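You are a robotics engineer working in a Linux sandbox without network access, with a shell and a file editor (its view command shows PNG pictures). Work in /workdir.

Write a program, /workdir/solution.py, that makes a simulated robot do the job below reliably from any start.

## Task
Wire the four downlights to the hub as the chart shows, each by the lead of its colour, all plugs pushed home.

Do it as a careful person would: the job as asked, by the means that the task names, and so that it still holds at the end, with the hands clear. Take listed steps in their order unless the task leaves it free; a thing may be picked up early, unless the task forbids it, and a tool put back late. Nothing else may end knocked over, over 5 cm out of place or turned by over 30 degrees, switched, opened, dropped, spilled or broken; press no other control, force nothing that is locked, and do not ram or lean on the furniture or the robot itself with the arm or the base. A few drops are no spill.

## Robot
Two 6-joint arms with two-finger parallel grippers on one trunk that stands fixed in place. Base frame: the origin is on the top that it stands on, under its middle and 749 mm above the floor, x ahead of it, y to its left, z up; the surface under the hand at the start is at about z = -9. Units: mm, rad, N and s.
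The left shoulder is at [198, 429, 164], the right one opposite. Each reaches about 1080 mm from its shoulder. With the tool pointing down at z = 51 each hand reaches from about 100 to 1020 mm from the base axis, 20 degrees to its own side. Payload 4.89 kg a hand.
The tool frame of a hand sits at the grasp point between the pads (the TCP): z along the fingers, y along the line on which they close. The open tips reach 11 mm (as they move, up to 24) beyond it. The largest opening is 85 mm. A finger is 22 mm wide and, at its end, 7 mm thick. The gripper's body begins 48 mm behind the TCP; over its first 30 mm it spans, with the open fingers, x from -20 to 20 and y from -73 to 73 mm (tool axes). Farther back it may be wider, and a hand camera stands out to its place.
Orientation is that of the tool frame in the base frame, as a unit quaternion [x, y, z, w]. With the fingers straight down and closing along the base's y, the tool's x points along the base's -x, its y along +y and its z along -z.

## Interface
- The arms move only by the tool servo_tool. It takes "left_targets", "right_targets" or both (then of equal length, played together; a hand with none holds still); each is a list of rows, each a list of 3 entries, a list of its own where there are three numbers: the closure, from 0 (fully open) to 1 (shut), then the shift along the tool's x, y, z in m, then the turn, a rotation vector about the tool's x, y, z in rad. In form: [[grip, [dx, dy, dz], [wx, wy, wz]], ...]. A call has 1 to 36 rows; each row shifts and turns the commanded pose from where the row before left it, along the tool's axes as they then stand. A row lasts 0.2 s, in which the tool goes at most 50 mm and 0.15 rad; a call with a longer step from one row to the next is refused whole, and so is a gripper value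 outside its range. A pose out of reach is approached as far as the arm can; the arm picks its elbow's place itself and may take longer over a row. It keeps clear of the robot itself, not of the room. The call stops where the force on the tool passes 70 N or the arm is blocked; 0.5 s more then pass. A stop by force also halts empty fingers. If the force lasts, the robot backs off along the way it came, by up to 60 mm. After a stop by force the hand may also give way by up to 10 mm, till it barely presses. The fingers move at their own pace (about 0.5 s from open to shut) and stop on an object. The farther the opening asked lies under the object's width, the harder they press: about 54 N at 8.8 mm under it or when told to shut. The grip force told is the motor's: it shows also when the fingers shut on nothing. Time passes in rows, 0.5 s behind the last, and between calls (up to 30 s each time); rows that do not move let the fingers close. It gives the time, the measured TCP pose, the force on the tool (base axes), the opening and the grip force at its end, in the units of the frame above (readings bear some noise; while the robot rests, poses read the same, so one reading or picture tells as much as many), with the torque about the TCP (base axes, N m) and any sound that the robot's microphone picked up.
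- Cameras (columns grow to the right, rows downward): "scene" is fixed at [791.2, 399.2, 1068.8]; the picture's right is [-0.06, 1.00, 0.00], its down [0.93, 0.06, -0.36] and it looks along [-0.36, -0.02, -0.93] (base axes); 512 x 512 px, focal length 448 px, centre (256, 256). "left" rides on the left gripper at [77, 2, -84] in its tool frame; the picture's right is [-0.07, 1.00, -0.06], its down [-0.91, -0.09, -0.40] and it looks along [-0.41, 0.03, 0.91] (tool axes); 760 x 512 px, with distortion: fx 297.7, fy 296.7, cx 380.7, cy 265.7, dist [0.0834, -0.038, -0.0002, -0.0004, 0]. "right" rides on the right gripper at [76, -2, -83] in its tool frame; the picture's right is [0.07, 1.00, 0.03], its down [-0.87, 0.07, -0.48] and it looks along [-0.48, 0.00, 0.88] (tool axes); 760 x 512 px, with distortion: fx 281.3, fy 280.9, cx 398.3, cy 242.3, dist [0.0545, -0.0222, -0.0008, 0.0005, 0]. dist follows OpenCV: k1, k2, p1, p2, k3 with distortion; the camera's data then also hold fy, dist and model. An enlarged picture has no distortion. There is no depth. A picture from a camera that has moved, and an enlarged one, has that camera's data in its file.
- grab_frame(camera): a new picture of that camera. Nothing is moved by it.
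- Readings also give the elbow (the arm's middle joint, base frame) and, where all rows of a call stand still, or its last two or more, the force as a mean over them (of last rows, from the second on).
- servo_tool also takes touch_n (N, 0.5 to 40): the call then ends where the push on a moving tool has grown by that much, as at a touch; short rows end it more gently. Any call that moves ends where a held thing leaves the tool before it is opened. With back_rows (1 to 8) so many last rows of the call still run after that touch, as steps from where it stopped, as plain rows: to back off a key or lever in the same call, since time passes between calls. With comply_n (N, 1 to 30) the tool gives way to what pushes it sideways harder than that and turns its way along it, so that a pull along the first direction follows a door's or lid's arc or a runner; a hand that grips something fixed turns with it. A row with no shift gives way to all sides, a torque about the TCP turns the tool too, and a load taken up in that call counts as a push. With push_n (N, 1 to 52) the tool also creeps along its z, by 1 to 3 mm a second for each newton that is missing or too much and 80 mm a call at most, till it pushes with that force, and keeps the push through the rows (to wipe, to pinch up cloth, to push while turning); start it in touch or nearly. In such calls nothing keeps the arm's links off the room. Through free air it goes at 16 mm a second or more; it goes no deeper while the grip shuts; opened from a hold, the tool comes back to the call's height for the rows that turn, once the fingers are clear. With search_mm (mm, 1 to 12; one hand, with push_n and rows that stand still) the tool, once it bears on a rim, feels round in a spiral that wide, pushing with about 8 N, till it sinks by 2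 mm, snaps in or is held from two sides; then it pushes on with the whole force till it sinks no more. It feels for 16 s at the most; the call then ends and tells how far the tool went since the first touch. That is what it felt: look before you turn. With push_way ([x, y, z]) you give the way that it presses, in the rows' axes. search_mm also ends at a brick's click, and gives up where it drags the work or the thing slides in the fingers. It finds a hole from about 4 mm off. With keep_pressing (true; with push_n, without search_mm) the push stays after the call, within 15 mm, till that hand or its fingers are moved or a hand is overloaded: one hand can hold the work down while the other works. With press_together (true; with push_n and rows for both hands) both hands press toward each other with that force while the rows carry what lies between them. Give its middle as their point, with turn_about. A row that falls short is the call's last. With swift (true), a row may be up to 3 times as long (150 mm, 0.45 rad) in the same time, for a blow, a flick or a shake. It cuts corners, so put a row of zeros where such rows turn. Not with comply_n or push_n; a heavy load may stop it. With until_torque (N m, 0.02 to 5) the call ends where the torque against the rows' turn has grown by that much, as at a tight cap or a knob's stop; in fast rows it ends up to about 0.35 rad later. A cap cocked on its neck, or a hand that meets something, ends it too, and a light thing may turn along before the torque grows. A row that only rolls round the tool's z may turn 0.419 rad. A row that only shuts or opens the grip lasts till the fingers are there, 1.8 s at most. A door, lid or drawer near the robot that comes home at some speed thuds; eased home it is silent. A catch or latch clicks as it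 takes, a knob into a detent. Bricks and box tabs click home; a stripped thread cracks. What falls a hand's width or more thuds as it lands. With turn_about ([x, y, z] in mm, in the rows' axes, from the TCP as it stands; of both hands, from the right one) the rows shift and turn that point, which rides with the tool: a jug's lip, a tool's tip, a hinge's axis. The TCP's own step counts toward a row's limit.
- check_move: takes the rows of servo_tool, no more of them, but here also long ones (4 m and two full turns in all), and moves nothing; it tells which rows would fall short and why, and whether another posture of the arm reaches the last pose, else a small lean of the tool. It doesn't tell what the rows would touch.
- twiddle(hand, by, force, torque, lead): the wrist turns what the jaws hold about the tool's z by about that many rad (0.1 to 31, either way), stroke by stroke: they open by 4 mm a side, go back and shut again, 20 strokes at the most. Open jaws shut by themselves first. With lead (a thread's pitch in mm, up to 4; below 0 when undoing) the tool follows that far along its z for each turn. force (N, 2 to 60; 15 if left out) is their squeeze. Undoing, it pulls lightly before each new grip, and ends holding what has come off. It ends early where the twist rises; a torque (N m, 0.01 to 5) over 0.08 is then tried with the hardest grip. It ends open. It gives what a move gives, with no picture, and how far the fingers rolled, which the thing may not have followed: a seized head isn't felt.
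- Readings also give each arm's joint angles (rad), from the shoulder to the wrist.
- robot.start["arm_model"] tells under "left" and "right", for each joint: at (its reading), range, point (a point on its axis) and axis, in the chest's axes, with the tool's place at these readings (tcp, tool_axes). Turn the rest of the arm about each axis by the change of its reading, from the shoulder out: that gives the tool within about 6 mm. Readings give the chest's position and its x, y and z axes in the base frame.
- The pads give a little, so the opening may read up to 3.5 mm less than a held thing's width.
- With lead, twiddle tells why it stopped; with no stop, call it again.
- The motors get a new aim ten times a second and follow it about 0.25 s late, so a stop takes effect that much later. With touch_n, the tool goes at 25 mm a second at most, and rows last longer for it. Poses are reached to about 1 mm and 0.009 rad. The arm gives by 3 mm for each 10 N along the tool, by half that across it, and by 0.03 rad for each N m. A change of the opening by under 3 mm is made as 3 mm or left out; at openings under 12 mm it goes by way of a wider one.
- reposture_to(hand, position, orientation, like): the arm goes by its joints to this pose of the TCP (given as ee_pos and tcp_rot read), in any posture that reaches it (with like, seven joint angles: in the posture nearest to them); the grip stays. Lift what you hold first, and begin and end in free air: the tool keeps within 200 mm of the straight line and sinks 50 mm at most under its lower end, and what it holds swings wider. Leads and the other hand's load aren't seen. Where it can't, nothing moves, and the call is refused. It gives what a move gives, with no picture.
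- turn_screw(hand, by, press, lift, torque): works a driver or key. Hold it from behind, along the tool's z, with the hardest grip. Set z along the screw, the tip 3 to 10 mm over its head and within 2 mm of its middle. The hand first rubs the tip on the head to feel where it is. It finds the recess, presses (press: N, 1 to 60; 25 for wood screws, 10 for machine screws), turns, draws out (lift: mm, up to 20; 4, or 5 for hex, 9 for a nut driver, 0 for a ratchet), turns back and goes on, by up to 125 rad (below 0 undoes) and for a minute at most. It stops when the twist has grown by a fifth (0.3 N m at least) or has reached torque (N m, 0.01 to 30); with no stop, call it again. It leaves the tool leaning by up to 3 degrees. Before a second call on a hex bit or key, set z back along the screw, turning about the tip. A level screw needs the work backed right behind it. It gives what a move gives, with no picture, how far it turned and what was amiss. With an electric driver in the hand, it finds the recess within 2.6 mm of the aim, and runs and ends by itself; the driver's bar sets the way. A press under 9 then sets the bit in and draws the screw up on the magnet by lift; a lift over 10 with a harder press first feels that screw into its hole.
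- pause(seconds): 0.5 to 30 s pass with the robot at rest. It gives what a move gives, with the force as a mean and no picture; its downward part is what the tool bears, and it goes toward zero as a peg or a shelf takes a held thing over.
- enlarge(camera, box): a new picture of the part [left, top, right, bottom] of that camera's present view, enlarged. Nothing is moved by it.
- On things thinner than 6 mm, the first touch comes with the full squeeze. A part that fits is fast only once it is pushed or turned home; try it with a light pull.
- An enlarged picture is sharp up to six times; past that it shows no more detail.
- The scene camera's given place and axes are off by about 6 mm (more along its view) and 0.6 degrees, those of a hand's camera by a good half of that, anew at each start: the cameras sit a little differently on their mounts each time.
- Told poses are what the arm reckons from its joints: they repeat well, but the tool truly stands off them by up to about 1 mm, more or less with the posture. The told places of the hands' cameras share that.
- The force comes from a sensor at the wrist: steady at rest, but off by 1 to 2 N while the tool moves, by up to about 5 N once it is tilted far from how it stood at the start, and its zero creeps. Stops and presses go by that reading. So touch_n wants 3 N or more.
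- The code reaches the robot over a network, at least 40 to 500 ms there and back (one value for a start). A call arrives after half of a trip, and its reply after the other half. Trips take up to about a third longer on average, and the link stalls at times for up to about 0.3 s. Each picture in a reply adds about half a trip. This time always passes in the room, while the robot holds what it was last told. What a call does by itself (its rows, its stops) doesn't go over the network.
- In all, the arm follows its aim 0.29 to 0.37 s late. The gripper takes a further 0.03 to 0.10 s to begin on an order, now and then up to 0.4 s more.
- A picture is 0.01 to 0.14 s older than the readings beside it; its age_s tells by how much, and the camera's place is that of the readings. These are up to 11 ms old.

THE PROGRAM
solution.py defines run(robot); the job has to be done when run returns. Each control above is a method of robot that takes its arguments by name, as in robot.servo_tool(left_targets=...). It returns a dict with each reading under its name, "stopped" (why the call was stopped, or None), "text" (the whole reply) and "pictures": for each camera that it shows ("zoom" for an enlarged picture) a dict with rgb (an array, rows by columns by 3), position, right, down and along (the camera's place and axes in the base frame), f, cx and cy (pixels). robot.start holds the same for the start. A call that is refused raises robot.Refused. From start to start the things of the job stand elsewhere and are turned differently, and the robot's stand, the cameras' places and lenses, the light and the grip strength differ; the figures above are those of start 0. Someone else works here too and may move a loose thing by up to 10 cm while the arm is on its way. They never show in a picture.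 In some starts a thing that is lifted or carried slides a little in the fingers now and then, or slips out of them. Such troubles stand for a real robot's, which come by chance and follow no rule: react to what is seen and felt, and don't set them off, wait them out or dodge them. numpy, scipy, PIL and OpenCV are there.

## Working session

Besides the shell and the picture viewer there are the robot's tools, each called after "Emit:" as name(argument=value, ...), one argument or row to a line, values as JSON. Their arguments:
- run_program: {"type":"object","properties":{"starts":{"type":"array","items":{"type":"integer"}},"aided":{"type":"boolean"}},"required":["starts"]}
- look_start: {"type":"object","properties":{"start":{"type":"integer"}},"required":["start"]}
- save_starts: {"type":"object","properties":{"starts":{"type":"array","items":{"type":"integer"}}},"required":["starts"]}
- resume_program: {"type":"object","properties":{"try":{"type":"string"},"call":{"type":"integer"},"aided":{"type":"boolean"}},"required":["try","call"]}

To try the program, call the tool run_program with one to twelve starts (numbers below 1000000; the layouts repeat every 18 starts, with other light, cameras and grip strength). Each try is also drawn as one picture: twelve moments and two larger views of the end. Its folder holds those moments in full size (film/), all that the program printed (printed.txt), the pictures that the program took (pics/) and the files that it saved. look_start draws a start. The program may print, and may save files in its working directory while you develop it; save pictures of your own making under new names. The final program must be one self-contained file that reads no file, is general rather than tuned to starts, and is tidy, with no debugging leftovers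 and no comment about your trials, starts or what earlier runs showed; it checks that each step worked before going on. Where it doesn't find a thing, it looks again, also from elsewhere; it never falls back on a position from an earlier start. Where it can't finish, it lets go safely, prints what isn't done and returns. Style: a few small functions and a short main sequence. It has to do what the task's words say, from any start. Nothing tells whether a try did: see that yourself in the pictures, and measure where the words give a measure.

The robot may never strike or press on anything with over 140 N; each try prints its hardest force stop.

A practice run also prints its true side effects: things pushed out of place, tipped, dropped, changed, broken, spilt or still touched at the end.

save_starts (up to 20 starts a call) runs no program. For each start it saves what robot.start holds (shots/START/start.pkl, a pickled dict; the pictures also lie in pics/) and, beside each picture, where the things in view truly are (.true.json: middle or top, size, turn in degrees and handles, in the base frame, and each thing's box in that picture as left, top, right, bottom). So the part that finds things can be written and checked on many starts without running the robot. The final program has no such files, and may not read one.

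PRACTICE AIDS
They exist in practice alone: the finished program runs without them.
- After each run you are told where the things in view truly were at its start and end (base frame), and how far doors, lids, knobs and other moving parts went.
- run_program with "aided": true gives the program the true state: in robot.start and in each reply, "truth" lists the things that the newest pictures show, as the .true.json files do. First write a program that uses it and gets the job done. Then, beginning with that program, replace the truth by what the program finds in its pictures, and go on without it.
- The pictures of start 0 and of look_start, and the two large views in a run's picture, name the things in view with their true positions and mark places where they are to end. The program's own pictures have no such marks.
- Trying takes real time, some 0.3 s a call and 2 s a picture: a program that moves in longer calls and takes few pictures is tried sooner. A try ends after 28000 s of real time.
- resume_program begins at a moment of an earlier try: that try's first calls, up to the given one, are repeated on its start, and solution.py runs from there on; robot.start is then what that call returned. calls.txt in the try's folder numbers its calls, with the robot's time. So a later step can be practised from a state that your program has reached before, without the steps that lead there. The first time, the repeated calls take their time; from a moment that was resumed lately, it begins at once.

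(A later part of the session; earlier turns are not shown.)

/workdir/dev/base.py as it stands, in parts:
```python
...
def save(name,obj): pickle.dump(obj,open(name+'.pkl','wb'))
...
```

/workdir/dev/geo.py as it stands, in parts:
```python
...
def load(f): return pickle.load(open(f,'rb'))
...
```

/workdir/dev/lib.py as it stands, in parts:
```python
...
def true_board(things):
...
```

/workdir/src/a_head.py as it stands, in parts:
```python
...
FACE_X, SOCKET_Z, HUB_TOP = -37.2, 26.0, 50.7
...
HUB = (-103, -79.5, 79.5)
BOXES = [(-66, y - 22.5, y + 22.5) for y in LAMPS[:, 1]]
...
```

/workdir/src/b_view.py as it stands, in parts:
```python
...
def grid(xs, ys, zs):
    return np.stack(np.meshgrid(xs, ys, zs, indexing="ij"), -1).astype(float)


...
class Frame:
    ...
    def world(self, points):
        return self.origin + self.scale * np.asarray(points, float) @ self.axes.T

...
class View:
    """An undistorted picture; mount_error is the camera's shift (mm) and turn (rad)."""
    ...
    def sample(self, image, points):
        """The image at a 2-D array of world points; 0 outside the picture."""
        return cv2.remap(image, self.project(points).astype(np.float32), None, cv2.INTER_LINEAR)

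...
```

```bash
cd /workdir && cat src/c_plug.py src/e_arm.py dev/wrap.py dev/lib.py dev/e6.py
```

```text
# ---------------------------------------------------------------- the plugs

def plug_shape():
    """Surface points of a plug's two coloured convex parts: rounded body and tapered sleeve."""
    ways = grid([0, 1], [0, 1], [0, 1]).reshape(-1, 3)[1:]
    corner = np.array([BODY_HALF, BODY_SIDE, BODY_SIDE]) + 1.6 * (ways / np.linalg.norm(ways, axis=1)[:, None] - 1)
    body = grid([-1, 1], [-1, 1], [-1, 1]).reshape(-1, 1, 3) * corner
    sleeve = [turn(0, 0, angle) @ [-BODY_HALF - back, radius, 0]
              for angle in range(0, 360, 30) for back, radius in ((-3, 4.4), (SLEEVE, 2.6))]
    return body.reshape(-1, 3), np.array(sleeve)


PLUG_SHAPE = plug_shape()


def outside_outline(view, plug, pixels):
    """How far each pixel lies outside the plug's outline, in pixels."""
    distances = []
    for part in PLUG_SHAPE:
        corners = view.project(plug.world(part))
        hull = corners[cv2.convexHull(corners.astype(np.float32), returnPoints=False)[:, 0]]
        normals = (np.roll(hull, -1, axis=0) - hull)[:, ::-1] * [1, -1]
        normals /= np.linalg.norm(normals, axis=1)[:, None] + 1e-9
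        distances.append((normals @ pixels.T - (normals * hull).sum(1)[:, None]).max(0))
    return np.minimum(*distances)


def evidence(view, board, colour, points):
    """At each point: how much of the colour shows, and how far the view there is unhindered."""
    seen = view.sample(view.colours, points)
    own = seen[..., COLOURS.index(colour)]
    free = np.clip(1 + own - seen.sum(-1), 0, 1) * view.sample(view.rgb, points).any(-1)
    for height in (20, 35, HUB_TOP - 0.1):
        z = board.world([0, 0, height])[2]
        free[in_fittings(board, view.slide(points, z)) & (z > points[..., 2])] = 0
    return own, np.maximum(ndimage.minimum_filter(free, 3), ndimage.minimum_filter(own, 3))


def find_plugs(view, board, colour, points):
    """Plugs of a colour on a level 1 mm grid of points, as (plug, score), best first."""
    own, free = evidence(view, board, colour, points)
    vote = np.pad((2 * own - 1) * free, 45)
    offsets = grid(np.arange(-34, 35), np.arange(-34, 35), 0)[:, :, 0] / board.scale
    stencils = []
    for angle in range(0, 360, 10):
        x, y, _ = np.moveaxis(offsets @ turn(angle), -1, 0)
        body = (np.abs(x) < BODY_HALF) & (np.abs(y) < BODY_SIDE)
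        tail = (x < -BODY_HALF - 3) & (x > -31) & (np.abs(y) < 1.8)
        nose = (x > BODY_HALF + 3) & (x < BODY_HALF + 10) & (np.abs(y) < BODY_SIDE)
        flanks = (x < BODY_HALF) & (x > -28) & (np.abs(y) < 12) & (np.abs(y) > np.where(x < -16, 5, 8))
        stencils.append(np.float32(sum(weight * part / part.sum() for weight, part in
                                       ((0.5, body), (0.15, tail), (-0.15, nose), (-0.2, flanks)))))
    found = []
    for i, j in peaks(cv2.GaussianBlur(own, (0, 0), 4.5), 21, 0.4)[:6]:
        scores = np.array([cv2.matchTemplate(vote[i:i + 91, j:j + 91], s, cv2.TM_CCORR) for s in stencils])
        k, di, dj = np.unravel_index(scores.argmax(), scores.shape)
        rows, columns = points[1, 0] - points[0, 0], points[0, 1] - points[0, 0]
        place = points[i, j] + (di - 11) * rows + (dj - 11) * columns
        found.append((Frame(place, heading(rows) + 10 * k, board.scale), scores.max()))
    found.sort(key=lambda item: -item[1])
    return [(plug, score) for n, (plug, score) in enumerate(found) if score > 0.4
            and all(np.linalg.norm(plug.origin - better.origin) > 11 for better, _ in found[:n])]


def fit_plug(views, board, colour, guess, slack=(10, 10, 10, 20, 15, 15)):
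    """The plug near guess whose outline best fits the views, and the share that doesn't fit.

    slack is how far guess may be off: along its x, y, z and in yaw, pitch, roll.
    """
    targets = []
    for view in views:
        span = np.arange(-40, 40, 0.5)
        points = guess.origin + grid(span, span, 0)[:, :, 0]
        own, free = evidence(view, board, colour, points)
        pixels = view.project(points).reshape(-1, 2)
        per_mm = view.f / ((guess.origin - view.position) @ view.axes[:, 2])
        near = outside_outline(view, guess, pixels) < 7 * per_mm
        targets.append((view, pixels[near], 0.55 * per_mm, cv2.GaussianBlur(own, (0, 0), 1).ravel()[near],
                        ndimage.minimum_filter(free, 3).ravel()[near]))

    def moved(x):
        return Frame(guess.origin + guess.axes @ x[:3], guess.yaw + x[3], guess.scale,
                     guess.pitch + x[4], guess.roll + x[5])

    def covers(x):
        return [ndtr(-outside_outline(view, moved(x), pixels) / blur) for view, pixels, blur, _, _ in targets]

    own, free = (np.concatenate([target[k] for target in targets]) for k in (3, 4))
    fit = least_squares(lambda x: np.append(free * (np.concatenate(covers(x - 10)) - own), 2 * (x - 10) / slack),
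                        np.full(6, 10.0), diff_step=1e-3, method="lm", ftol=1e-4, max_nfev=250)
    cover = free * np.concatenate(covers(fit.x - 10))
    return moved(fit.x - 10), 1 - np.minimum(cover, own).sum() / (cover.sum() + 1)


# ---------------------------------------------------------------- the arms

class Arm:
    """One arm, driven through poses [x, y, z, yaw, pitch, roll] (see tool_axes)."""

    def __init__(self, robot, side):
        self.robot, self.side, self.reply = robot, side, robot.start
        self.opening = 85.0
        self.heard = ""
        model = robot.start["arm_model"][side]
        self.base = np.array(model["point"][0])
        self.offset = abs(np.subtract(model["tcp"], self.base) @ model["axis"][1])
        self.pose = self.measured

    def __getitem__(self, name):
        return np.array(self.reply[f"{self.side}_{name}"], float)

    @property
    def measured(self):
        axes = Rotation.from_quat(self["tcp_rot"]).as_matrix() * [1, -1, -1]
        yaw, pitch, roll = Rotation.from_matrix(axes).as_euler("ZYX", degrees=True)
        joints = np.degrees(self["joint angles"])
        wound = 180 + (joints[-1] - joints[0]) * (1 if self.side == "left" else -1)
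        return np.array([*self["ee_pos"], wound + wrap(yaw - wound), pitch, roll])

    def within_wrist(self, pose):
        """The pose with its yaw brought into the left wrist's range there."""
        wrist = (pose[:3] - 240 * tool_axes(pose)[:, 2] - self.base)[:2]
        middle = 180 + heading(wrist) + np.degrees(np.arcsin(min(1, self.offset / np.linalg.norm(wrist))))
        return np.array([*pose[:3], middle + np.clip(wrap(pose[3] - middle), -172, 172), *pose[4:]])

    def move(self, *poses, opening=None, step=45.0, **options):
        """Go through the poses; tells whether the arm got to the end unstopped."""
        self.opening = self.opening if opening is None else opening
        path = [self.pose]
        for pose in poses:
            change = np.asarray(pose, float) - path[-1]
            count = np.ceil(max(1, np.linalg.norm(change[:3]) / step, np.abs(change[3:]).sum() / 8.4))
            path.extend(np.linspace(path[-1], pose, int(count) + 1)[1:])
        return all(self.play(path[i:i + 37], options) for i in range(0, len(path) - 1, 36))

    def play(self, path, options):
        """One servo call along the path."""
        rows = [[1 - self.opening / 85, ((b - a)[:3] @ tool_axes(a) / 1000).tolist(),
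                 Rotation.from_matrix(tool_axes(a).T @ tool_axes(b)).as_rotvec().tolist()]
                for a, b in zip(path, path[1:])]
        self.reply = self.robot.servo_tool(**{f"{self.side}_targets": rows}, **options)
        self.heard += str(self.reply.get("heard", ""))
        miss = self.measured - path[-1]
        strayed = np.linalg.norm(miss[:3]) > 2.5 or np.abs(miss[3:]).max() > 1
        if self.reply["stopped"] or set(options) - {"touch_n"}:
            self.pose = self.measured
        elif np.linalg.norm(self["wrist_force"]) > 4:
            self.pose = path[-1]
        else:
            self.pose = path[-1] + (1 if strayed else 0.3) * miss
        return not self.reply["stopped"]

    def shift(self, vector, **options):
        return self.move(shifted(self.pose, vector), **options)

    def grip(self, opening):
        self.move(self.pose, opening=opening)
        return float(self["grip_width"])


def shifted(pose, vector):
    return pose + np.array([*vector, 0, 0, 0])


class Eye:
    """The camera on an arm's hand."""

    def __init__(self, arm):
        self.arm = arm
        view, axes = View(arm.robot.start["pictures"][arm.side]), tool_axes(arm.measured)
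        self.lens = view
        self.place, self.axes = (view.position - arm["ee_pos"]) @ axes, axes.T @ view.axes
        self.tilt = np.degrees(np.arctan2(-self.axes[0, 2], self.axes[2, 2]))
        self.error, self.white = np.zeros(6), np.ones(3)

    def pose_for(self, position, yaw, pitch=0.0):
        """The tool pose that puts the camera at position."""
        pose = np.array([*position, yaw, pitch, 0])
        return self.arm.within_wrist(shifted(pose, -tool_axes(pose) @ self.place))

    def look(self, points):
        """An enlarged view of the part of the room that holds the points."""
        pose = self.arm.measured
        ahead = ((np.reshape(points, (-1, 3)) - pose[:3]) @ tool_axes(pose) - self.place) @ self.axes
        pixels = self.lens.centre + self.lens.f * ahead[:, :2] / np.maximum(ahead[:, 2:], 1)
        return View(enlarge(self.arm.robot, self.arm.side, pixels), self.error, self.white)


def enlarge(robot, camera, pixels):
    """An enlarged picture of the box round the pixels."""
    size = np.array(robot.start["pictures"][camera]["rgb"].shape[1::-1])
    low = np.clip(pixels.min(0), 0, size - 60)
    high = np.clip(pixels.max(0), low + 60, size)
    return robot.enlarge(camera=camera, box=[int(v) for v in (*low, *high)])["pictures"]["zoom"]


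# ---- dev logging
import pickle as _pk, time as _time
np.set_printoptions(precision=2,suppress=True,linewidth=250)
_LOG=open('log.txt','w'); _REC=[]; _ST={'clock':0,'truth':None}
def log(*a):
    a=[round(float(x),2) if isinstance(x,(float,np.floating)) else x for x in a]
    print(f"[{len(_REC)} {_ST['clock']}]",*a,file=_LOG,flush=True)
class _Spy:
    def __init__(s,r): s.r=r; s.start=r.start; s.Refused=r.Refused; _pk.dump(r.start,open('start.pkl','wb'))
    def __getattr__(s,name):
        def call(**kw):
            out=getattr(s.r,name)(**kw)
            _REC.append((name,kw,{k:v for k,v in out.items() if k!='pictures'}))
            if 'clock' in out: _ST['clock']=out['clock']
            if out.get('pictures'):
                _ST['truth']=out.get('truth')
                for p in out['pictures'].values():
                    q=dict(p); q['rgb']=cv2.imencode('.png',p['rgb'])[1]; q['truth']=out.get('truth'); _pk.dump(q,open(f'p{len(_REC):03d}.pkl','wb'))
            extra=[l for l in out['text'].split('\n') if name=='servo_tool' and not l.startswith(('right_','chest','left_','left joints','right joints','clock'))]
            if extra: log('  >',' | '.join(e[:110] for e in extra))
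            return out
        return call
_run=run
def run(robot):
    t=_time.process_time()
    try: _run(_Spy(robot))
    finally:
        _pk.dump(_REC,open('rec.pkl','wb')); log('cpu',_time.process_time()-t)
import glob, numpy as np
np.set_printoptions(precision=3,suppress=True,linewidth=200)
def log(*a): print(*a)
for f in sorted(glob.glob('/workdir/src/*.py')): exec(compile(open(f).read(),f,'exec'))
from geo import load, pic_of, pngpic, json, Image
def undist(p):
    if 'dist' not in p: return p
    K=np.array([[p['f'],0,p['cx']-.5],[0,p['fy'],p['cy']-.5],[0,0,1]]); K2=K.copy(); K2[1,1]=p['f']
    q=dict(p); q['rgb']=cv2.undistort(p['rgb'],K,np.array(p['dist']),None,K2); del q['dist']; return q
def true_board(things):
    b=[t for t in things if t['name']=='downlight board'][0]; s=b['size'][0]/480
    return Frame(np.array([*b['centre'][:2],b['foot_top_z'][0]+11.4*s]),b['yaw']-90,s)
def P(run,k):
    q=load(f'/workdir/runs/{run}/p{k:03d}.pkl'); q['rgb']=cv2.imdecode(q['rgb'],1); return q
def run(robot):
    b=[t for t in robot.start['truth'] if t['name']=='downlight board'][0]; s=b['size'][0]/480
    B=Frame(np.array([*b['centre'][:2],b['foot_top_z'][0]+11.5*s]),b['yaw']-90,s)
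    L=Arm(robot,'left'); R=Arm(robot,'right'); E=Eye(L)
    hold=np.array([*B.world([-120,-228,50]),B.yaw+270,-50,0]); zt=tool_axes(hold)[:,2]; log('zt',zt)
    if zt@B.axes[:,1]<0: hold[4]=50; zt=tool_axes(hold)[:,2]
    hold=shifted(hold,-tool_axes(hold)@[11,0,24]); log(hold)
    R.move([*R.pose[:2],380,*R.pose[3:]],[*B.world([-120,-330,0])[:2],380,*hold[3:]],shifted(hold,30*UP-100*B.axes[:,1]),opening=0)
    L.move([*L.pose[:2],350,*L.pose[3:]])
    lamps=B.world(grid([-165,-30],[-250,250],[50]))
    for (x,y,z),dy in [((-60,150,350),90),((-70,0,300),180),((-80,160,190),180),((-80,-160,190),180),((-60,-150,300),260)]:
        L.move(E.pose_for(B.world([x,y,z]),B.yaw+dy)); log('cal',L.measured); v=E.look(lamps)
    for y in (-160,0,140):
        for x,z,p in ((90,110,25),(50,170,0)):
            L.move(E.pose_for(B.world([x,y+(20 if p else -20),z+20]),B.yaw+15,p)); log('front',L.measured); E.look(B.world(grid([-150,-38],[y-80,y+80],[0,50])))
    for name,p in [('hub',[-70,0,48]),('lamp',[-118,120,50]),('box',[-51,120,48]),('board',[5,0,0])]:
        q=np.array([*B.world(p)+FINGERTIP*UP,B.yaw+180,0,0])
        L.move([*L.pose[:2],120,*L.pose[3:]],[*q[:2],120,*q[3:]],shifted(q,8*UP),opening=0)
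        L.shift(-16*UP,touch_n=4,step=2); log(name,L.measured[2]-FINGERTIP,L['wrist_force'])
    L.shift(100*UP)
    R.move(shifted(hold,20*UP)); R.shift(-30*UP,touch_n=4,step=3); log('touch',R.measured-hold,R['wrist_force'])
    R.move(*[R.pose]*8,push_n=35,push_way=(-UP@tool_axes(R.pose)).tolist(),keep_pressing=True); log('press',R.measured-hold,R['wrist_force'])
    for y in (-120,-200):
        q=np.array([*B.world([FACE_X+15,y,SOCKET_Z])+19*UP,B.yaw+180,0,0])
        L.move(shifted(q,80*UP+30*B.axes[:,0]),shifted(q,30*B.axes[:,0]),opening=12); L.move(q,step=10); log('at',y,L.measured-q,L['wrist_force'],R['wrist_force'])
        robot.grab_frame(camera='scene')
        L.move(shifted(q,80*UP+30*B.axes[:,0]))
    q=np.array([*B.world([FACE_X+13,200,SOCKET_Z])+19*UP,B.yaw+180,0,0])
    L.move(shifted(q,80*UP+30*B.axes[:,0]),shifted(q,10*B.axes[:,0]),q)
    for i in range(7):
        L.shift(-2*B.axes[:,0]); log('push D',(L.measured-q)[:3]@B.axes,L['wrist_force']@B.axes,R['wrist_force']@B.axes)
    L.move(shifted(q,30*B.axes[:,0]),shifted(q,80*UP+30*B.axes[:,0])); R.shift(50*UP)
```

View /workdir/start0/pics/000_scene.png

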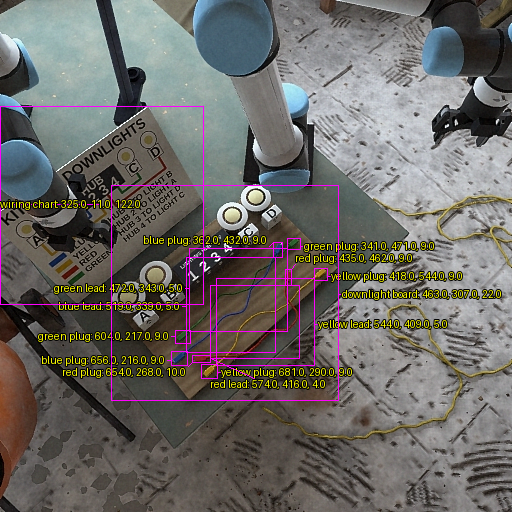

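```bash
cd /workdir && cat dev/t4.py dev/e5.py dev/e4.py dev/geo.py dev/mont.py dev/mk.py; ls runs/007_start2 runs/007_start2/pics runs/009_start5 runs/009_start5/pics runs/006_start0; cat shots/0/pics/*scene.true.json | head -150
```

```text
from lib import *
import time,os
bad=[]
for d in sorted(os.listdir('shots'),key=int):
    st=load(f'shots/{d}/start.pkl'); T=true_board(json.load(open(f'shots/{d}/pics/000_scene.true.json'))['things'])
    v=View(st['pictures']['scene']); b=spot_board(v); fl=Frame(b.world([-227,0,0]),b.yaw+180,b.scale)
    bad.append([np.linalg.norm(b.origin-T.origin),board_likeness(v,b),board_likeness(v,fl)])
print(np.min(bad,0),np.max(bad,0))
ims=[]
for s in (2,9,19):
    th=load(f'runs/007_start{s}/v0.pkl')['truth']; T=true_board(th)
    S=[(p,see_lamps(View(p),T)) for p in [undist(pic_of(f'runs/007_start{s}/v{k}.pkl')) for k in range(5)]]
    b,e=adjust(T,S,T.origin[2]+HUB_TOP*T.scale)
    w=rim_colour(View(S[1][0],e),b); print('white',w)
    v=View(S[0][0],e,w); pts=b.origin+grid(np.arange(-60,220),np.arange(-300,300),6*b.scale)[:,:,0]@b.axes.T
    t=time.time()
    for col in COLOURS:
        print(col,[(np.round(min(np.linalg.norm(p.origin-x['centre']) for x in th if x['name']==col+' plug'),1).item(),round(float(sc),2)) for p,sc in find_plugs(v,b,col,pts)],end=' ')
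    print(time.time()-t)
    vz=View(pic_of(f'runs/007_start{s}/zl.pkl'),e); c=vz.sample(vz.rgb,b.world(grid(np.arange(-60,-40,1),[-138,-137,-136,-104,-103],50.7)[:,:,0])).reshape(-1,3); c=c[c.min(1)>0]; w=np.median(c/c.mean(1)[:,None],0); print('zoom white',w)
    for col,sg in (('red',-1),('green',1)):
        Pp=sorted([np.array(t['centre']) for t in th if t['name']==col+' plug'],key=lambda p:-sg*p@b.axes[:,1])[0]
        vs=[View(pic_of(f'runs/007_start{s}/{col}{j}.pkl'),e,w) for j in (0,1)]
        g,sc=find_plugs(vs[0],b,col,Pp+[5,5,4]+grid(np.arange(-50,50),np.arange(-50,50),0)[:,:,0])[0]
        t=time.time(); f,m=fit_plug(vs,b,col,g); print(col,sc,f.origin-Pp,b.local(f.origin)[2].round(2),np.array([f.yaw-g.yaw,f.pitch,f.roll,m,time.time()-t]))
    for vv in (v,vs[1]):
        im=np.hstack([np.clip(vv.rgb,0,255),np.clip(vv.colours@np.array([[0,80,255],[255,255,0],[255,0,0],[0,255,0]]),0,255)]).astype('uint8'); ims.append(cv2.resize(im,(760,256),interpolation=cv2.INTER_AREA))
Image.fromarray(np.vstack([np.hstack(ims[i:i+2]) for i in (0,2,4)])).save('v/m.png')
def rows_to(p0,R0,way):
    rows=[]
    for p,R,g in way:
        rows.append([g,(R0.T@(p-p0)/1000).tolist(),Rot.from_matrix(R0.T@R).as_rotvec().tolist()]); p0,R0=p,R
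    return rows
def zoom_on(robot,pic,P,name,cam='left'):
    q=proj(pic,P); h,w=pic['rgb'].shape[:2]
    lo=np.clip(q.min(0),0,[w,h]); hi=np.clip(q.max(0),0,[w,h])
    r=robot.enlarge(camera=cam,box=[int(lo[0]),int(lo[1]),int(hi[0]),int(hi[1])]); save(name,r); return r
def run(robot):
    th=robot.start['truth']
    b=[t for t in th if t['name']=='downlight board'][0]
    a=np.radians(b['yaw']); u=np.array([np.cos(a),np.sin(a),0]); n=np.array([np.sin(a),-np.cos(a),0])
    s=b['size'][0]/475
    c=np.array(b['centre']); c[2]=b['foot_top_z'][0]+11.3*s; Z=np.array([0,0,1.])
    at=lambda x,y,z: c+s*(x*u+y*n+z*Z)
    L=Arm(robot,'left'); Rr=Arm(robot,'right')
    Y=b['yaw']
    Rr.go([*Rr.p[:2],380]); Rr.go(at(-400,-150,0)*[1,1,0]+Z*380)
    L.go([*L.p[:2],350])
    k=0
    for (x,y,z),dy in [((150,-60,420),0),((0,-90,300),90),((160,-90,200),90),((-160,-90,200),90),((-150,-60,300),170)]:
        R=down(Y+dy); r0=L.go(at(x,y,0)+Z*z-R@[80,0,-83],R)
        r=robot.grab_frame(camera='left'); r['pose']=r0; save(f'v{k}',r); pic=r['pictures']['left']
        if k==1:
            zoom_on(robot,pic,[at(x,y,0) for x in (-260,20) for y in (-45,190)],'zl')
            zoom_on(robot,pic,[at(x,y,0) for x in (-20,260) for y in (-45,190)],'zr')
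        k+=1
    ch=np.array([t for t in th if t['name']=='wiring chart'][0]['centre'])
    zoom_on(robot,robot.start['pictures']['scene'],[ch+x*u+y*(n*.7-Z) for x in (-230,230) for y in (-130,130)],'chart','scene')
    for name,P in [('rim',at(-232,-116,52)),('corner',at(-230,-145,3))]:
        for t in (30,45,60):
            RR=down(Y+180,t)
            out=[]
            for su,dy in [(-200,90),(-200,-90),(-120,90)]:
                wl=[(at(su,30,150),down(Y+90),.85),(at(su,30,150),down(Y+(90+dy)/2),.85),(at(su,-37.5,26)+14*n+19*Z,down(Y+dy),.85)]
                r=robot.check_move(left_targets=rows_to(L.cp,L.cR,wl),right_targets=rows_to(Rr.cp,Rr.cR,[(P-RR[:,2]*124,RR,1),(P-RR[:,2]*24,RR,1),(P-RR[:,2]*24,RR,1)]))
                out.append(r['text'][:170].replace('\n',' '))
            print(name,t,out)
    # near views of two plugs
    for col,sg in (('red',-1),('green',1)):
        P=sorted([np.array(t['centre']) for t in th if t['name']==col+' plug'],key=lambda p:-sg*p@u)[0]
        C=np.array([t['corners'] for t in th if t['name']==col+' lead'][0]); C=C[np.argmin(np.linalg.norm(C-P,axis=1))]
        d=P-C; d[2]=0; d/=np.linalg.norm(d); R=down(np.clip(np.degrees(np.arctan2(d[1],d[0]))%360 if d[1]<0 or sg>0 else 340,60,340))
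        L.go(at(0,50,130),down(Y+90),grip=.7)
        for j,back in enumerate((80,0)):
            r0=L.go(P+Z*90-d*back,R)
            r=robot.grab_frame(camera='left'); r['pose']=r0; save(f'{col}{j}f',r)
            zoom_on(robot,r['pictures']['left'],[P+R@[x,y,0] for x in (-50,35) for y in (-40,40)],f'{col}{j}')
def insert(robot,L,S,n,u,yaw,col,tag):
    Z=np.array([0,0,1.])
    L.go(S+n*45+Z*70,down(yaw))
    L.go(S+n*28+Z*19,down(yaw))
    r=zoom(robot,S+n*5,tag+'d'); print(plugs(r,col))
    L.quiet=True
    for x in np.arange(26,8,-1.):
        r=L.go(S+n*x+Z*19,down(yaw)); F=np.array(r['left_wrist_force']); d=L.p-S-Z*19
        print(x,np.round([d@n,d@u,d[2]],1),np.round([F@n,F@u,F[2]],1),r.get('heard'))
    L.quiet=False
    r=L.rows([[0.7,[0,0,0],[0,0,0]]]); L.grip=0.7
    L.go(L.cp+Z*120+n*50)
    r=robot.grab_frame(camera='left'); print(plugs(r,col))
def run(robot):
    th=robot.start['truth']
    b=[t for t in th if t['name']=='downlight board'][0]
    a=np.radians(b['yaw']); u=np.array([np.cos(a),np.sin(a),0]); n=np.array([np.sin(a),-np.cos(a),0])
    c=np.array(b['centre']); c[2]=0; Z=np.array([0,0,1.])
    L=Arm(robot,'left'); Rr=Arm(robot,'right')
    Rr.go(Rr.p+Z*100); Rr.go([550,-300,345])
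    yaw=b['yaw']-90
    d=np.array([-15,15,0.]); d/=np.linalg.norm(d)
    g=np.array([418,544,0.])-2*d
    L.go(g+Z*100,down(315),grip=0.7)
    L.go(g+Z*27.5,down(315),step=20)
    L.grip=1
    r=L.rows([[1,[0,0,0],[0,0,0]]]); print(brief(r))
    L.go(g+Z*150-u*80)
    L.go(g+Z*150-u*80,down(180))
    robot.enlarge(camera='scene',box=[130,200,360,410])
    L.go(g+Z*150-u*80,down(yaw))
    r=robot.enlarge(camera='scene',box=[130,200,360,410]); print(plugs(r,'yellow'))
    insert(robot,L,c-17.5*u-38.5*n+Z*29.3,n,u,yaw,'yellow','a')
    r=robot.grab_frame(camera='scene')
    P=[np.array(t['centre']) for t in r['truth'] if t['name']=='yellow plug' and t['centre'][2]<20][0]
    C=np.array([t['corners'] for t in r['truth'] if t['name']=='yellow lead'][0]); C=C[np.argmin(np.linalg.norm(C-P,axis=1))]
    d=P-C; print(P,C); d[2]=0; d/=np.linalg.norm(d); g=P*[1,1,0]-2*d; y=np.degrees(np.arctan2(-d[1],-d[0]))
    L.go(g+Z*100,down(y),grip=0.78)
    L.go(g+Z*27.5,down(y),step=20)
    L.grip=1
    r=L.rows([[1,[0,0,0],[0,0,0]]]); print(brief(r))
    L.go(g+Z*100)
    insert(robot,L,c-204*u-38.5*n+Z*29.3,n,u,yaw,'yellow','b')
import pickle, numpy as np, cv2, json
from PIL import Image
def load(f): return pickle.load(open(f,'rb'))
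def pic_of(f):
    r=load(f); return list(r['pictures'].values())[0]
def pngpic(f):
    p=json.load(open(f[:-4]+'.json')); p={k:(np.array(v) if isinstance(v,list) else v) for k,v in p.items()}
    p['rgb']=np.array(Image.open(f).convert('RGB')); return p
def proj(pic,P):
    d=np.asarray(P,float)-pic['position']
    x,y,z=d@pic['right'],d@pic['down'],d@pic['along']
    x,y=x/z,y/z
    if 'dist' in pic:
        k1,k2,p1,p2,k3=pic['dist']; r2=x*x+y*y; g=1+k1*r2+k2*r2*r2+k3*r2**3
        x,y=x*g+2*p1*x*y+p2*(r2+2*x*x),y*g+p1*(r2+2*y*y)+2*p2*x*y
    return np.stack([pic['cx']+pic['f']*x,pic['cy']+pic.get('fy',pic['f'])*y],-1)
def ray(pic,q):
    K=np.array([[pic['f'],0,pic['cx']],[0,pic.get('fy',pic['f']),pic['cy']],[0,0,1]])
    xy=cv2.undistortPoints(np.array(q,float).reshape(-1,1,2),K,np.array(pic.get('dist',np.zeros(5)),float)).reshape(2)
    d=xy[0]*pic['right']+xy[1]*pic['down']+pic['along']; return d/np.linalg.norm(d)
def tri(obs):
    A=np.zeros((3,3)); b=np.zeros(3)
    for pic,q in obs:
        d=ray(pic,q); M=np.eye(3)-np.outer(d,d); A+=M; b+=M@pic['position']
    P=np.linalg.solve(A,b); return P,[np.round(proj(p,P)-q,1) for p,q in obs]
def ortho(pic,o,a,b,ra,rb,res):
    A,B=np.meshgrid(np.arange(*ra,res),np.arange(*rb,res))
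    q=proj(pic,o+A[...,None]*a+B[...,None]*b).astype('float32')
    return cv2.remap(pic['rgb'],q[...,0],q[...,1],cv2.INTER_LINEAR)
import sys,glob
from PIL import Image
out=sys.argv[1]; cols=int(sys.argv[2]); w=int(sys.argv[3]); fs=sys.argv[4:]
ims=[Image.open(f).convert('RGB') for f in fs]
ims=[i.resize((w,int(i.height*w/i.width)),Image.LANCZOS) for i in ims]
h=max(i.height for i in ims)
M=Image.new('RGB',(w*cols,h*((len(ims)+cols-1)//cols)))
for k,i in enumerate(ims): M.paste(i,((k%cols)*w,(k//cols)*h))
M.save(out)
import sys
from geo import *
out=sys.argv[1]; cols=int(sys.argv[2]); w=int(sys.argv[3]); fs=sys.argv[4:]
ims=[Image.fromarray(pic_of(f)['rgb']) for f in fs]
h=int(w*512/760)
M=Image.new('RGB',(w*cols,h*((len(ims)+cols-1)//cols)))
for k,i in enumerate(ims): i.thumbnail((w,h),Image.LANCZOS); M.paste(i,((k%cols)*w,(k//cols)*h))
M.save(out)
runs/006_start0:
ad.pkl
adf.pkl
bd.pkl
bdf.pkl
calls.txt
film
film.png
pics
printed.txt
solution.py

runs/007_start2:
calls.txt
chart.pkl
film
film.png
green0.pkl
green0f.pkl
green1.pkl
green1f.pkl
pics
printed.txt
red0.pkl
red0f.pkl
red1.pkl
red1f.pkl
solution.py
v0.pkl
v1.pkl
v2.pkl
v3.pkl
v4.pkl
zl.pkl
zr.pkl

runs/007_start2/pics:
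000_left.json
000_left.png
000_right.json
000_right.png
000_scene.json
000_scene.png
006_left.json
006_left.png
009_left.json
009_left.png
010_zoom.json
010_zoom.png
011_zoom.json
011_zoom.png
013_left.json
013_left.png
016_left.json
016_left.png
018_left.json
018_left.png
019_zoom.json
019_zoom.png
042_left.json
042_left.png
043_zoom.json
043_zoom.png
045_left.json
045_left.png
046_zoom.json
046_zoom.png
050_left.json
050_left.png
051_zoom.json
051_zoom.png
054_left.json
054_left.png
055_zoom.json
055_zoom.png

runs/009_start5:
calls.txt
film
film.png
log.txt
p004.pkl
p006.pkl
p008.pkl
p010.pkl
p012.pkl
p014.pkl
p016.pkl
p018.pkl
p020.pkl
p022.pkl
p024.pkl
p039.pkl
p043.pkl
pics
printed.txt
rec.pkl
solution.py
start.pkl

runs/009_start5/pics:
000_left.json
000_left.png
000_right.json
000_right.png
000_scene.json
000_scene.png
005_zoom.json
005_zoom.png
008_zoom.json
008_zoom.png
010_zoom.json
010_zoom.png
013_zoom.json
013_zoom.png
015_zoom.json
015_zoom.png
018_zoom.json
018_zoom.png
020_zoom.json
020_zoom.png
022_zoom.json
022_zoom.png
025_zoom.json
025_zoom.png
027_zoom.json
027_zoom.png
030_zoom.json
030_zoom.png
050_scene.json
050_scene.png
055_scene.json
055_scene.png
{"time_s": 0.0, "things": [{"name": "blue lead", "centre": [519.0, 339.0, 5.0], "corners": [[382.0, 425.0, 9.0], [382.0, 425.0, 9.0], [641.0, 230.0, 9.0], [641.0, 230.0, 9.0]], "top_z": 9.0, "box": [186, 257, 275, 352]}, {"name": "blue plug", "centre": [656.0, 216.0, 9.0], "size": [12.0, 12.0, 45.0], "yaw": -7.0, "tilt": 90, "foot_top_z": [2.0, 15.0], "box": [171, 351, 187, 365]}, {"name": "blue plug", "centre": [362.0, 432.0, 9.0], "size": [12.0, 12.0, 45.0], "yaw": 166.0, "tilt": 90, "foot_top_z": [2.0, 15.0], "box": [273, 242, 282, 257]}, {"name": "yellow lead", "centre": [544.0, 409.0, 5.0], "corners":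 [[433.0, 529.0, 9.0], [433.0, 529.0, 9.0], [666.0, 304.0, 9.0], [666.0, 304.0, 9.0]], "top_z": 9.0, "box": [216, 278, 314, 365]}, {"name": "yellow plug", "centre": [681.0, 290.0, 9.0], "size": [12.0, 12.0, 45.0], "yaw": -52.0, "tilt": 90, "foot_top_z": [2.0, 15.0], "box": [201, 364, 217, 378]}, {"name": "yellow plug", "centre": [418.0, 544.0, 9.0], "size": [12.0, 12.0, 45.0], "yaw": -116.0, "tilt": 90, "foot_top_z": [2.0, 15.0], "box": [314, 268, 327, 280]}, {"name": "red lead", "centre": [574.0, 416.0, 4.0], "corners": [[530.0, 491.0, 5.0], [455.0, 459.0, 10.0], [649.0, 288.0, 11.0], [649.0, 288.0, 11.0]], "top_z": 13.0, "box": [210, 285, 299, 358]}, {"name": "red plug", "centre": [654.0, 268.0, 10.0], "size": [12.0, 12.0, 45.0], "yaw": 103.0, "tilt": 85, "foot_top_z": [2.0, 18.0], "box": [192, 355, 210, 362]}, {"name": "red plug", "centre": [435.0, 462.0, 9.0], "size": [12.0, 12.0, 45.0], "yaw": 173.0, "tilt": 87, "foot_top_z": [2.0, 16.0], "box": [285, 269, 291, 285]}, {"name": "green lead", "centre": [472.0, 343.0, 5.0], "corners": [[356.0, 457.0, 9.0], [589.0, 231.0, 9.0], [589.0, 231.0, 9.0], [356.0, 457.0, 9.0]], "top_z": 9.0, "box": [189, 248, 287, 331]}, {"name": "green plug", "centre": [604.0, 217.0, 9.0], "size": [12.0, 12.0, 45.0], "yaw": 164.0, "tilt": 90, "foot_top_z": [2.0, 15.0], "box": [175, 330, 190, 343]}, {"name": "green plug", "centre": [341.0, 471.0, 9.0], "size": [12.0, 12.0, 45.0], "yaw": 9.0, "tilt": 90, "foot_top_z": [2.0, 15.0], "box": [287, 238, 300, 249]}, {"name": "wiring chart", "centre": [325.0, 11.0, 122.0], "size": [416.0, 191.0, 263.0], "yaw": 138.0, "tilt": 0, "foot_top_z": [-9.0, 254.0], "box": [0, 106, 203, 304]}, {"name": "downlight board", "centre": [463.0, 307.0, 22.0], "size": [487.0, 315.0, 63.0], "yaw": 136.0, "tilt": 0, "foot_top_z":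 [-9.0, 54.0], "box": [111, 185, 338, 400]}]}
```

```bash
cd /workdir && export PYTHONPATH=dev:$PYTHONPATH && python dev/mont.py v/m.png 3 520 runs/007_start2/pics/006_left.png runs/007_start2/pics/019_zoom.png runs/007_start2/pics/043_zoom.png runs/007_start2/pics/045_left.png runs/007_start9/pics/051_zoom.png runs/007_start9/pics/054_left.png $(ls runs/006_start0/pics/*zoom.png | tail -2) $(ls runs/006_start0/pics/*left.png | tail -1); cat runs/009_start5/log.txt | head -60
```

```text
[0 0] zt [ 0.46 -0.61 -0.64]
[0 0] [522.34 -35.59  88.56 307.    50.     0.  ]
[3 10.7] cal [379.4  263.6  299.7  126.77  -0.1    0.05]
[5 14.6] cal [478.3  250.5  247.5  216.98  -0.07  -0.15]
[7 17.3] cal [368.7  377.9  131.5  216.83  -0.07   0.22]
[9 20.8] cal [572.1  109.3  131.2  216.94  -0.07  -0.14]
[11 24.5] cal [475.7  150.5  247.3  296.97   0.14  -0.22]
[13 32.9] front [571.7   91.5  112.1   51.84  25.1   -0.13]
[15 35.1] front [579.5   53.   131.6   52.1   -0.1   -0.05]
[17 37.8] front [469.4  226.   111.9   52.06  24.85  -0.34]
[19 40.2] front [478.   187.8  131.    52.1    0.26  -0.  ]
[21 42.9] front [381.1  343.2  111.9   51.77  25.    -0.46]
[23 45.4] front [389.   304.2  131.7   51.8   -0.05   0.1 ]
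[26 53.5]   > stopped in row 5 (left hand): the force on the tool changed by as much as was asked; the commanded pose now li
[26 53.5] hub 65.0 [0.4 0.4 1.2]
[28 58.0]   > stopped in row 6 (left hand): the force on the tool changed by as much as was asked; the commanded pose now li
[28 58.0] lamp 65.0 [-0.2  0.4  1.1]
[30 61.8]   > stopped in row 5 (left hand): the force on the tool changed by as much as was asked; the commanded pose now li
[30 61.8] box 65.2 [-0.1  0.1  1. ]
[32 66.6]   > stopped in row 7 (left hand): the force on the tool changed by as much as was asked; the commanded pose now li
[32 66.6] board 11.3 [0.3 0.7 1.4]
[35 72.7]   > stopped in row 9 (right hand): the force on the tool changed by as much as was asked; the commanded pose now l
[35 72.7] touch [-0.34 -0.11  0.34  0.09  0.01  0.1 ] [-2.8 -0.9  4.1]
[36 75.4] press [-0.14 -0.51  0.04  0.23  0.93  0.29] [-11.5  -2.9  37. ]
[38 79.3] at -120 [ 0.35  0.39  0.25 -0.02  0.07  0.15] [0.1 0.4 0.4] [-11.5  -2.9  37. ]
[42 85.2] at -200 [ 0.19  0.41 -0.25 -0.02  0.15 -0.07] [0.3 0.  0.5] [-11.5  -2.9  37. ]
[46 92.3] push D [-1.42  0.55  0.75] [ 1.02 -0.14  0.  ] [-10.93   4.6   37.  ]
[47 93.6] push D [-2.7   0.01  0.85] [ 4.28  0.03 -0.9 ] [-10.93   4.6   37.  ]
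[48 94.9] push D [-2.72  0.15  0.85] [12.   -2.03 -3.5 ] [-10.93   4.6   37.  ]
[49 96.3] push D [-3.54  0.39  1.05] [15.94 -2.12 -3.7 ] [-10.93   4.6   37.  ]
[50 97.6] push D [-4.68  0.37  1.25] [18.56  0.54 -0.9 ] [-10.93   4.6   37.  ]
[51 98.9] push D [-6.32  0.86  1.45] [18.4   1.66 -0.7 ] [-10.93   4.6   37.  ]
[52 100.1] push D [-8.2   1.02  1.85] [18.96  1.74 -0.9 ] [-10.93   4.6   37.  ]
[54 103.3] cpu 0.51Traceback (most recent call last):
  File "/workdir/dev/mont.py", line 4, in <module>
    ims=[Image.open(f).convert('RGB') for f in fs]
         ~~~~~~~~~~^^^
    fp = builtins.open(filename, "rb")
FileNotFoundError: [Errno 2] No such file or directory: 'runs/007_start9/pics/051_zoom.png'
```

View /workdir/v/m.png

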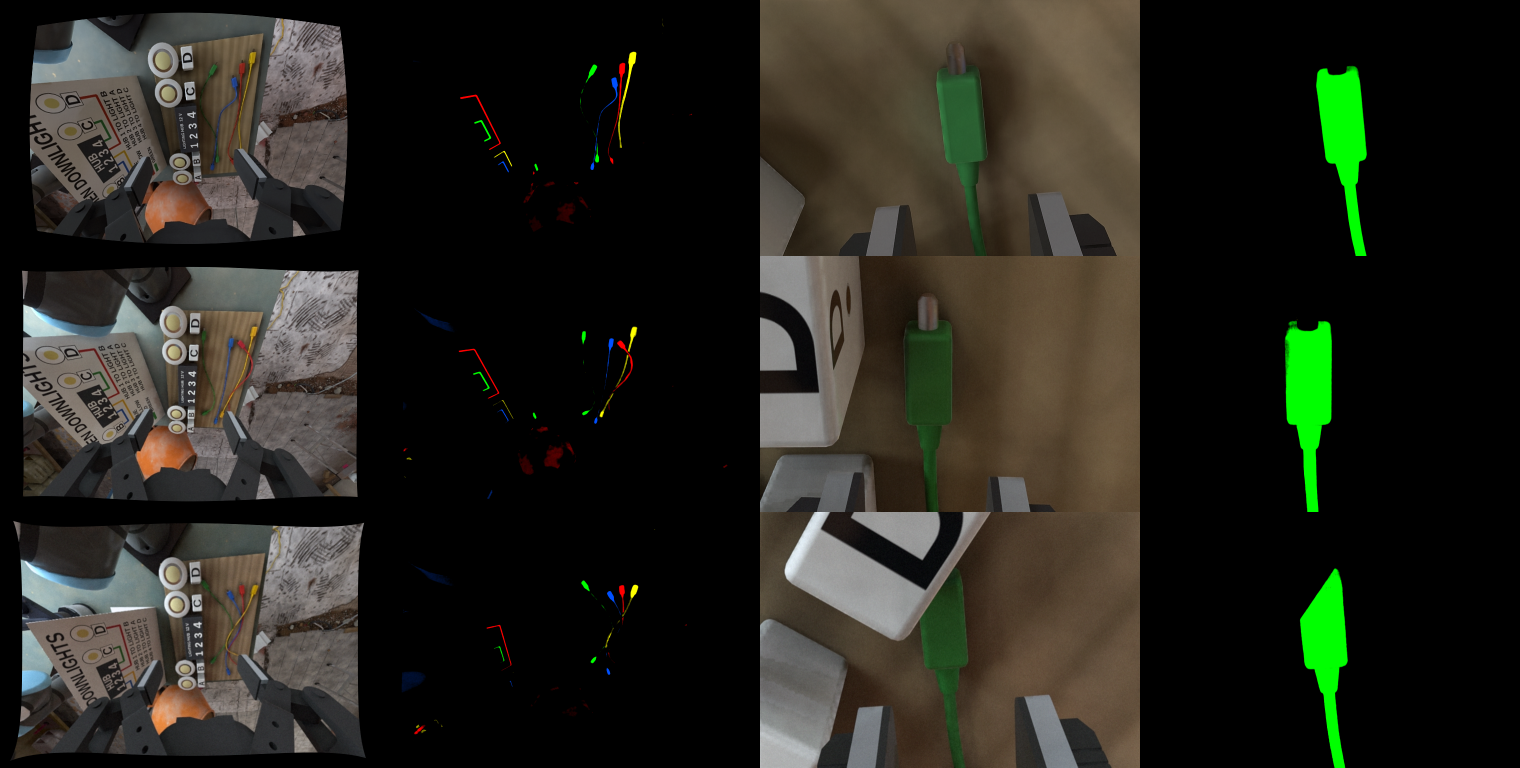

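```bash
cd /workdir && export PYTHONPATH=dev:$PYTHONPATH && python dev/mont.py v/m.png 3 520 runs/007_start2/pics/019_zoom.png runs/007_start2/pics/045_left.png $(ls runs/006_start0/pics/*zoom.png | tail -2) $(ls runs/006_start0/pics/*left.png | tail -2)
```

```text
(no output)
```

View /workdir/v/m.png

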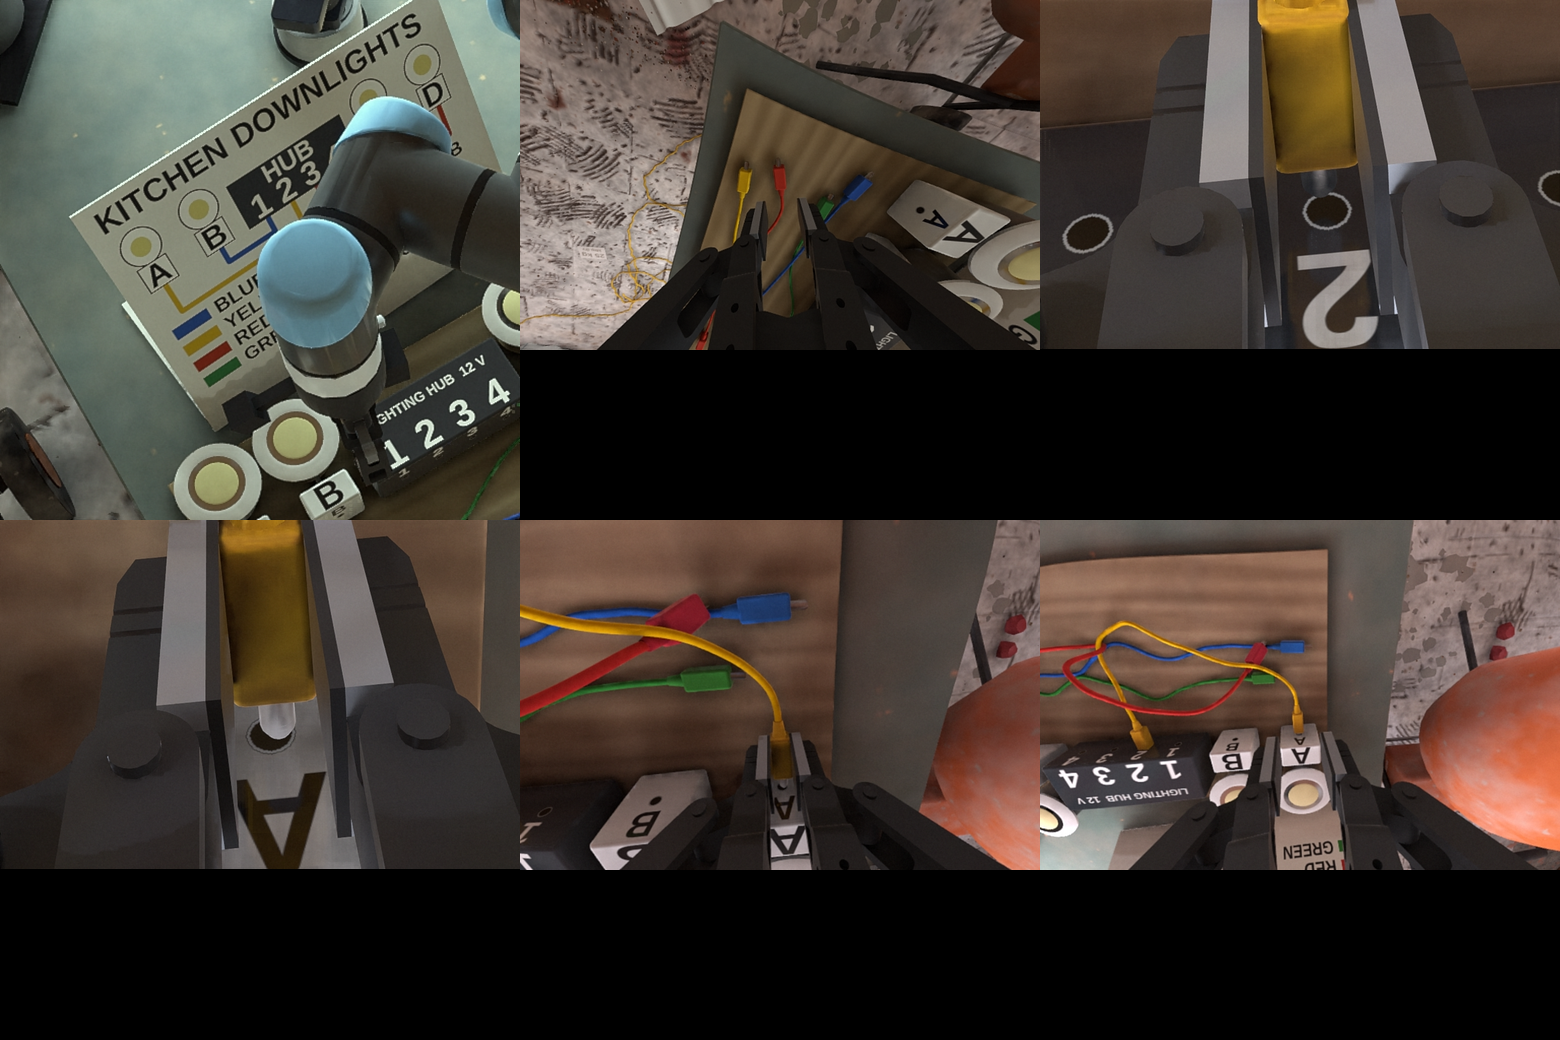

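```bash
cd /workdir && export PYTHONPATH=dev:$PYTHONPATH && cat > dev/t5.py <<'EOF'
from lib import *
ims=[]
for d in range(18):
    st=load(f'shots/{d}/start.pkl'); T=true_board(json.load(open(f'shots/{d}/pics/000_scene.true.json'))['things'])
    v=View(st['pictures']['scene'])
    pts=T.world(grid(np.arange(-70,170,1),np.arange(-255,255,1),6)[:,:,0])
    im=np.clip(v.sample(v.rgb,pts)*1.4,0,255).astype('uint8')
    for b,l,r in [HUB]+BOXES: cv2.rectangle(im,(int(l+255),0),(int(r+255),int(FACE_X+70)),(255,0,255),1)
    cv2.putText(im,f'{d} s={T.scale:.2f}',(5,230),0,.6,(255,255,255),2); ims.append(im)
Image.fromarray(np.vstack([np.hstack(ims[i:i+3]) for i in range(0,18,3)])).save('v/m.png')
EOF
python dev/t5.py
```

```text
(no output)
```

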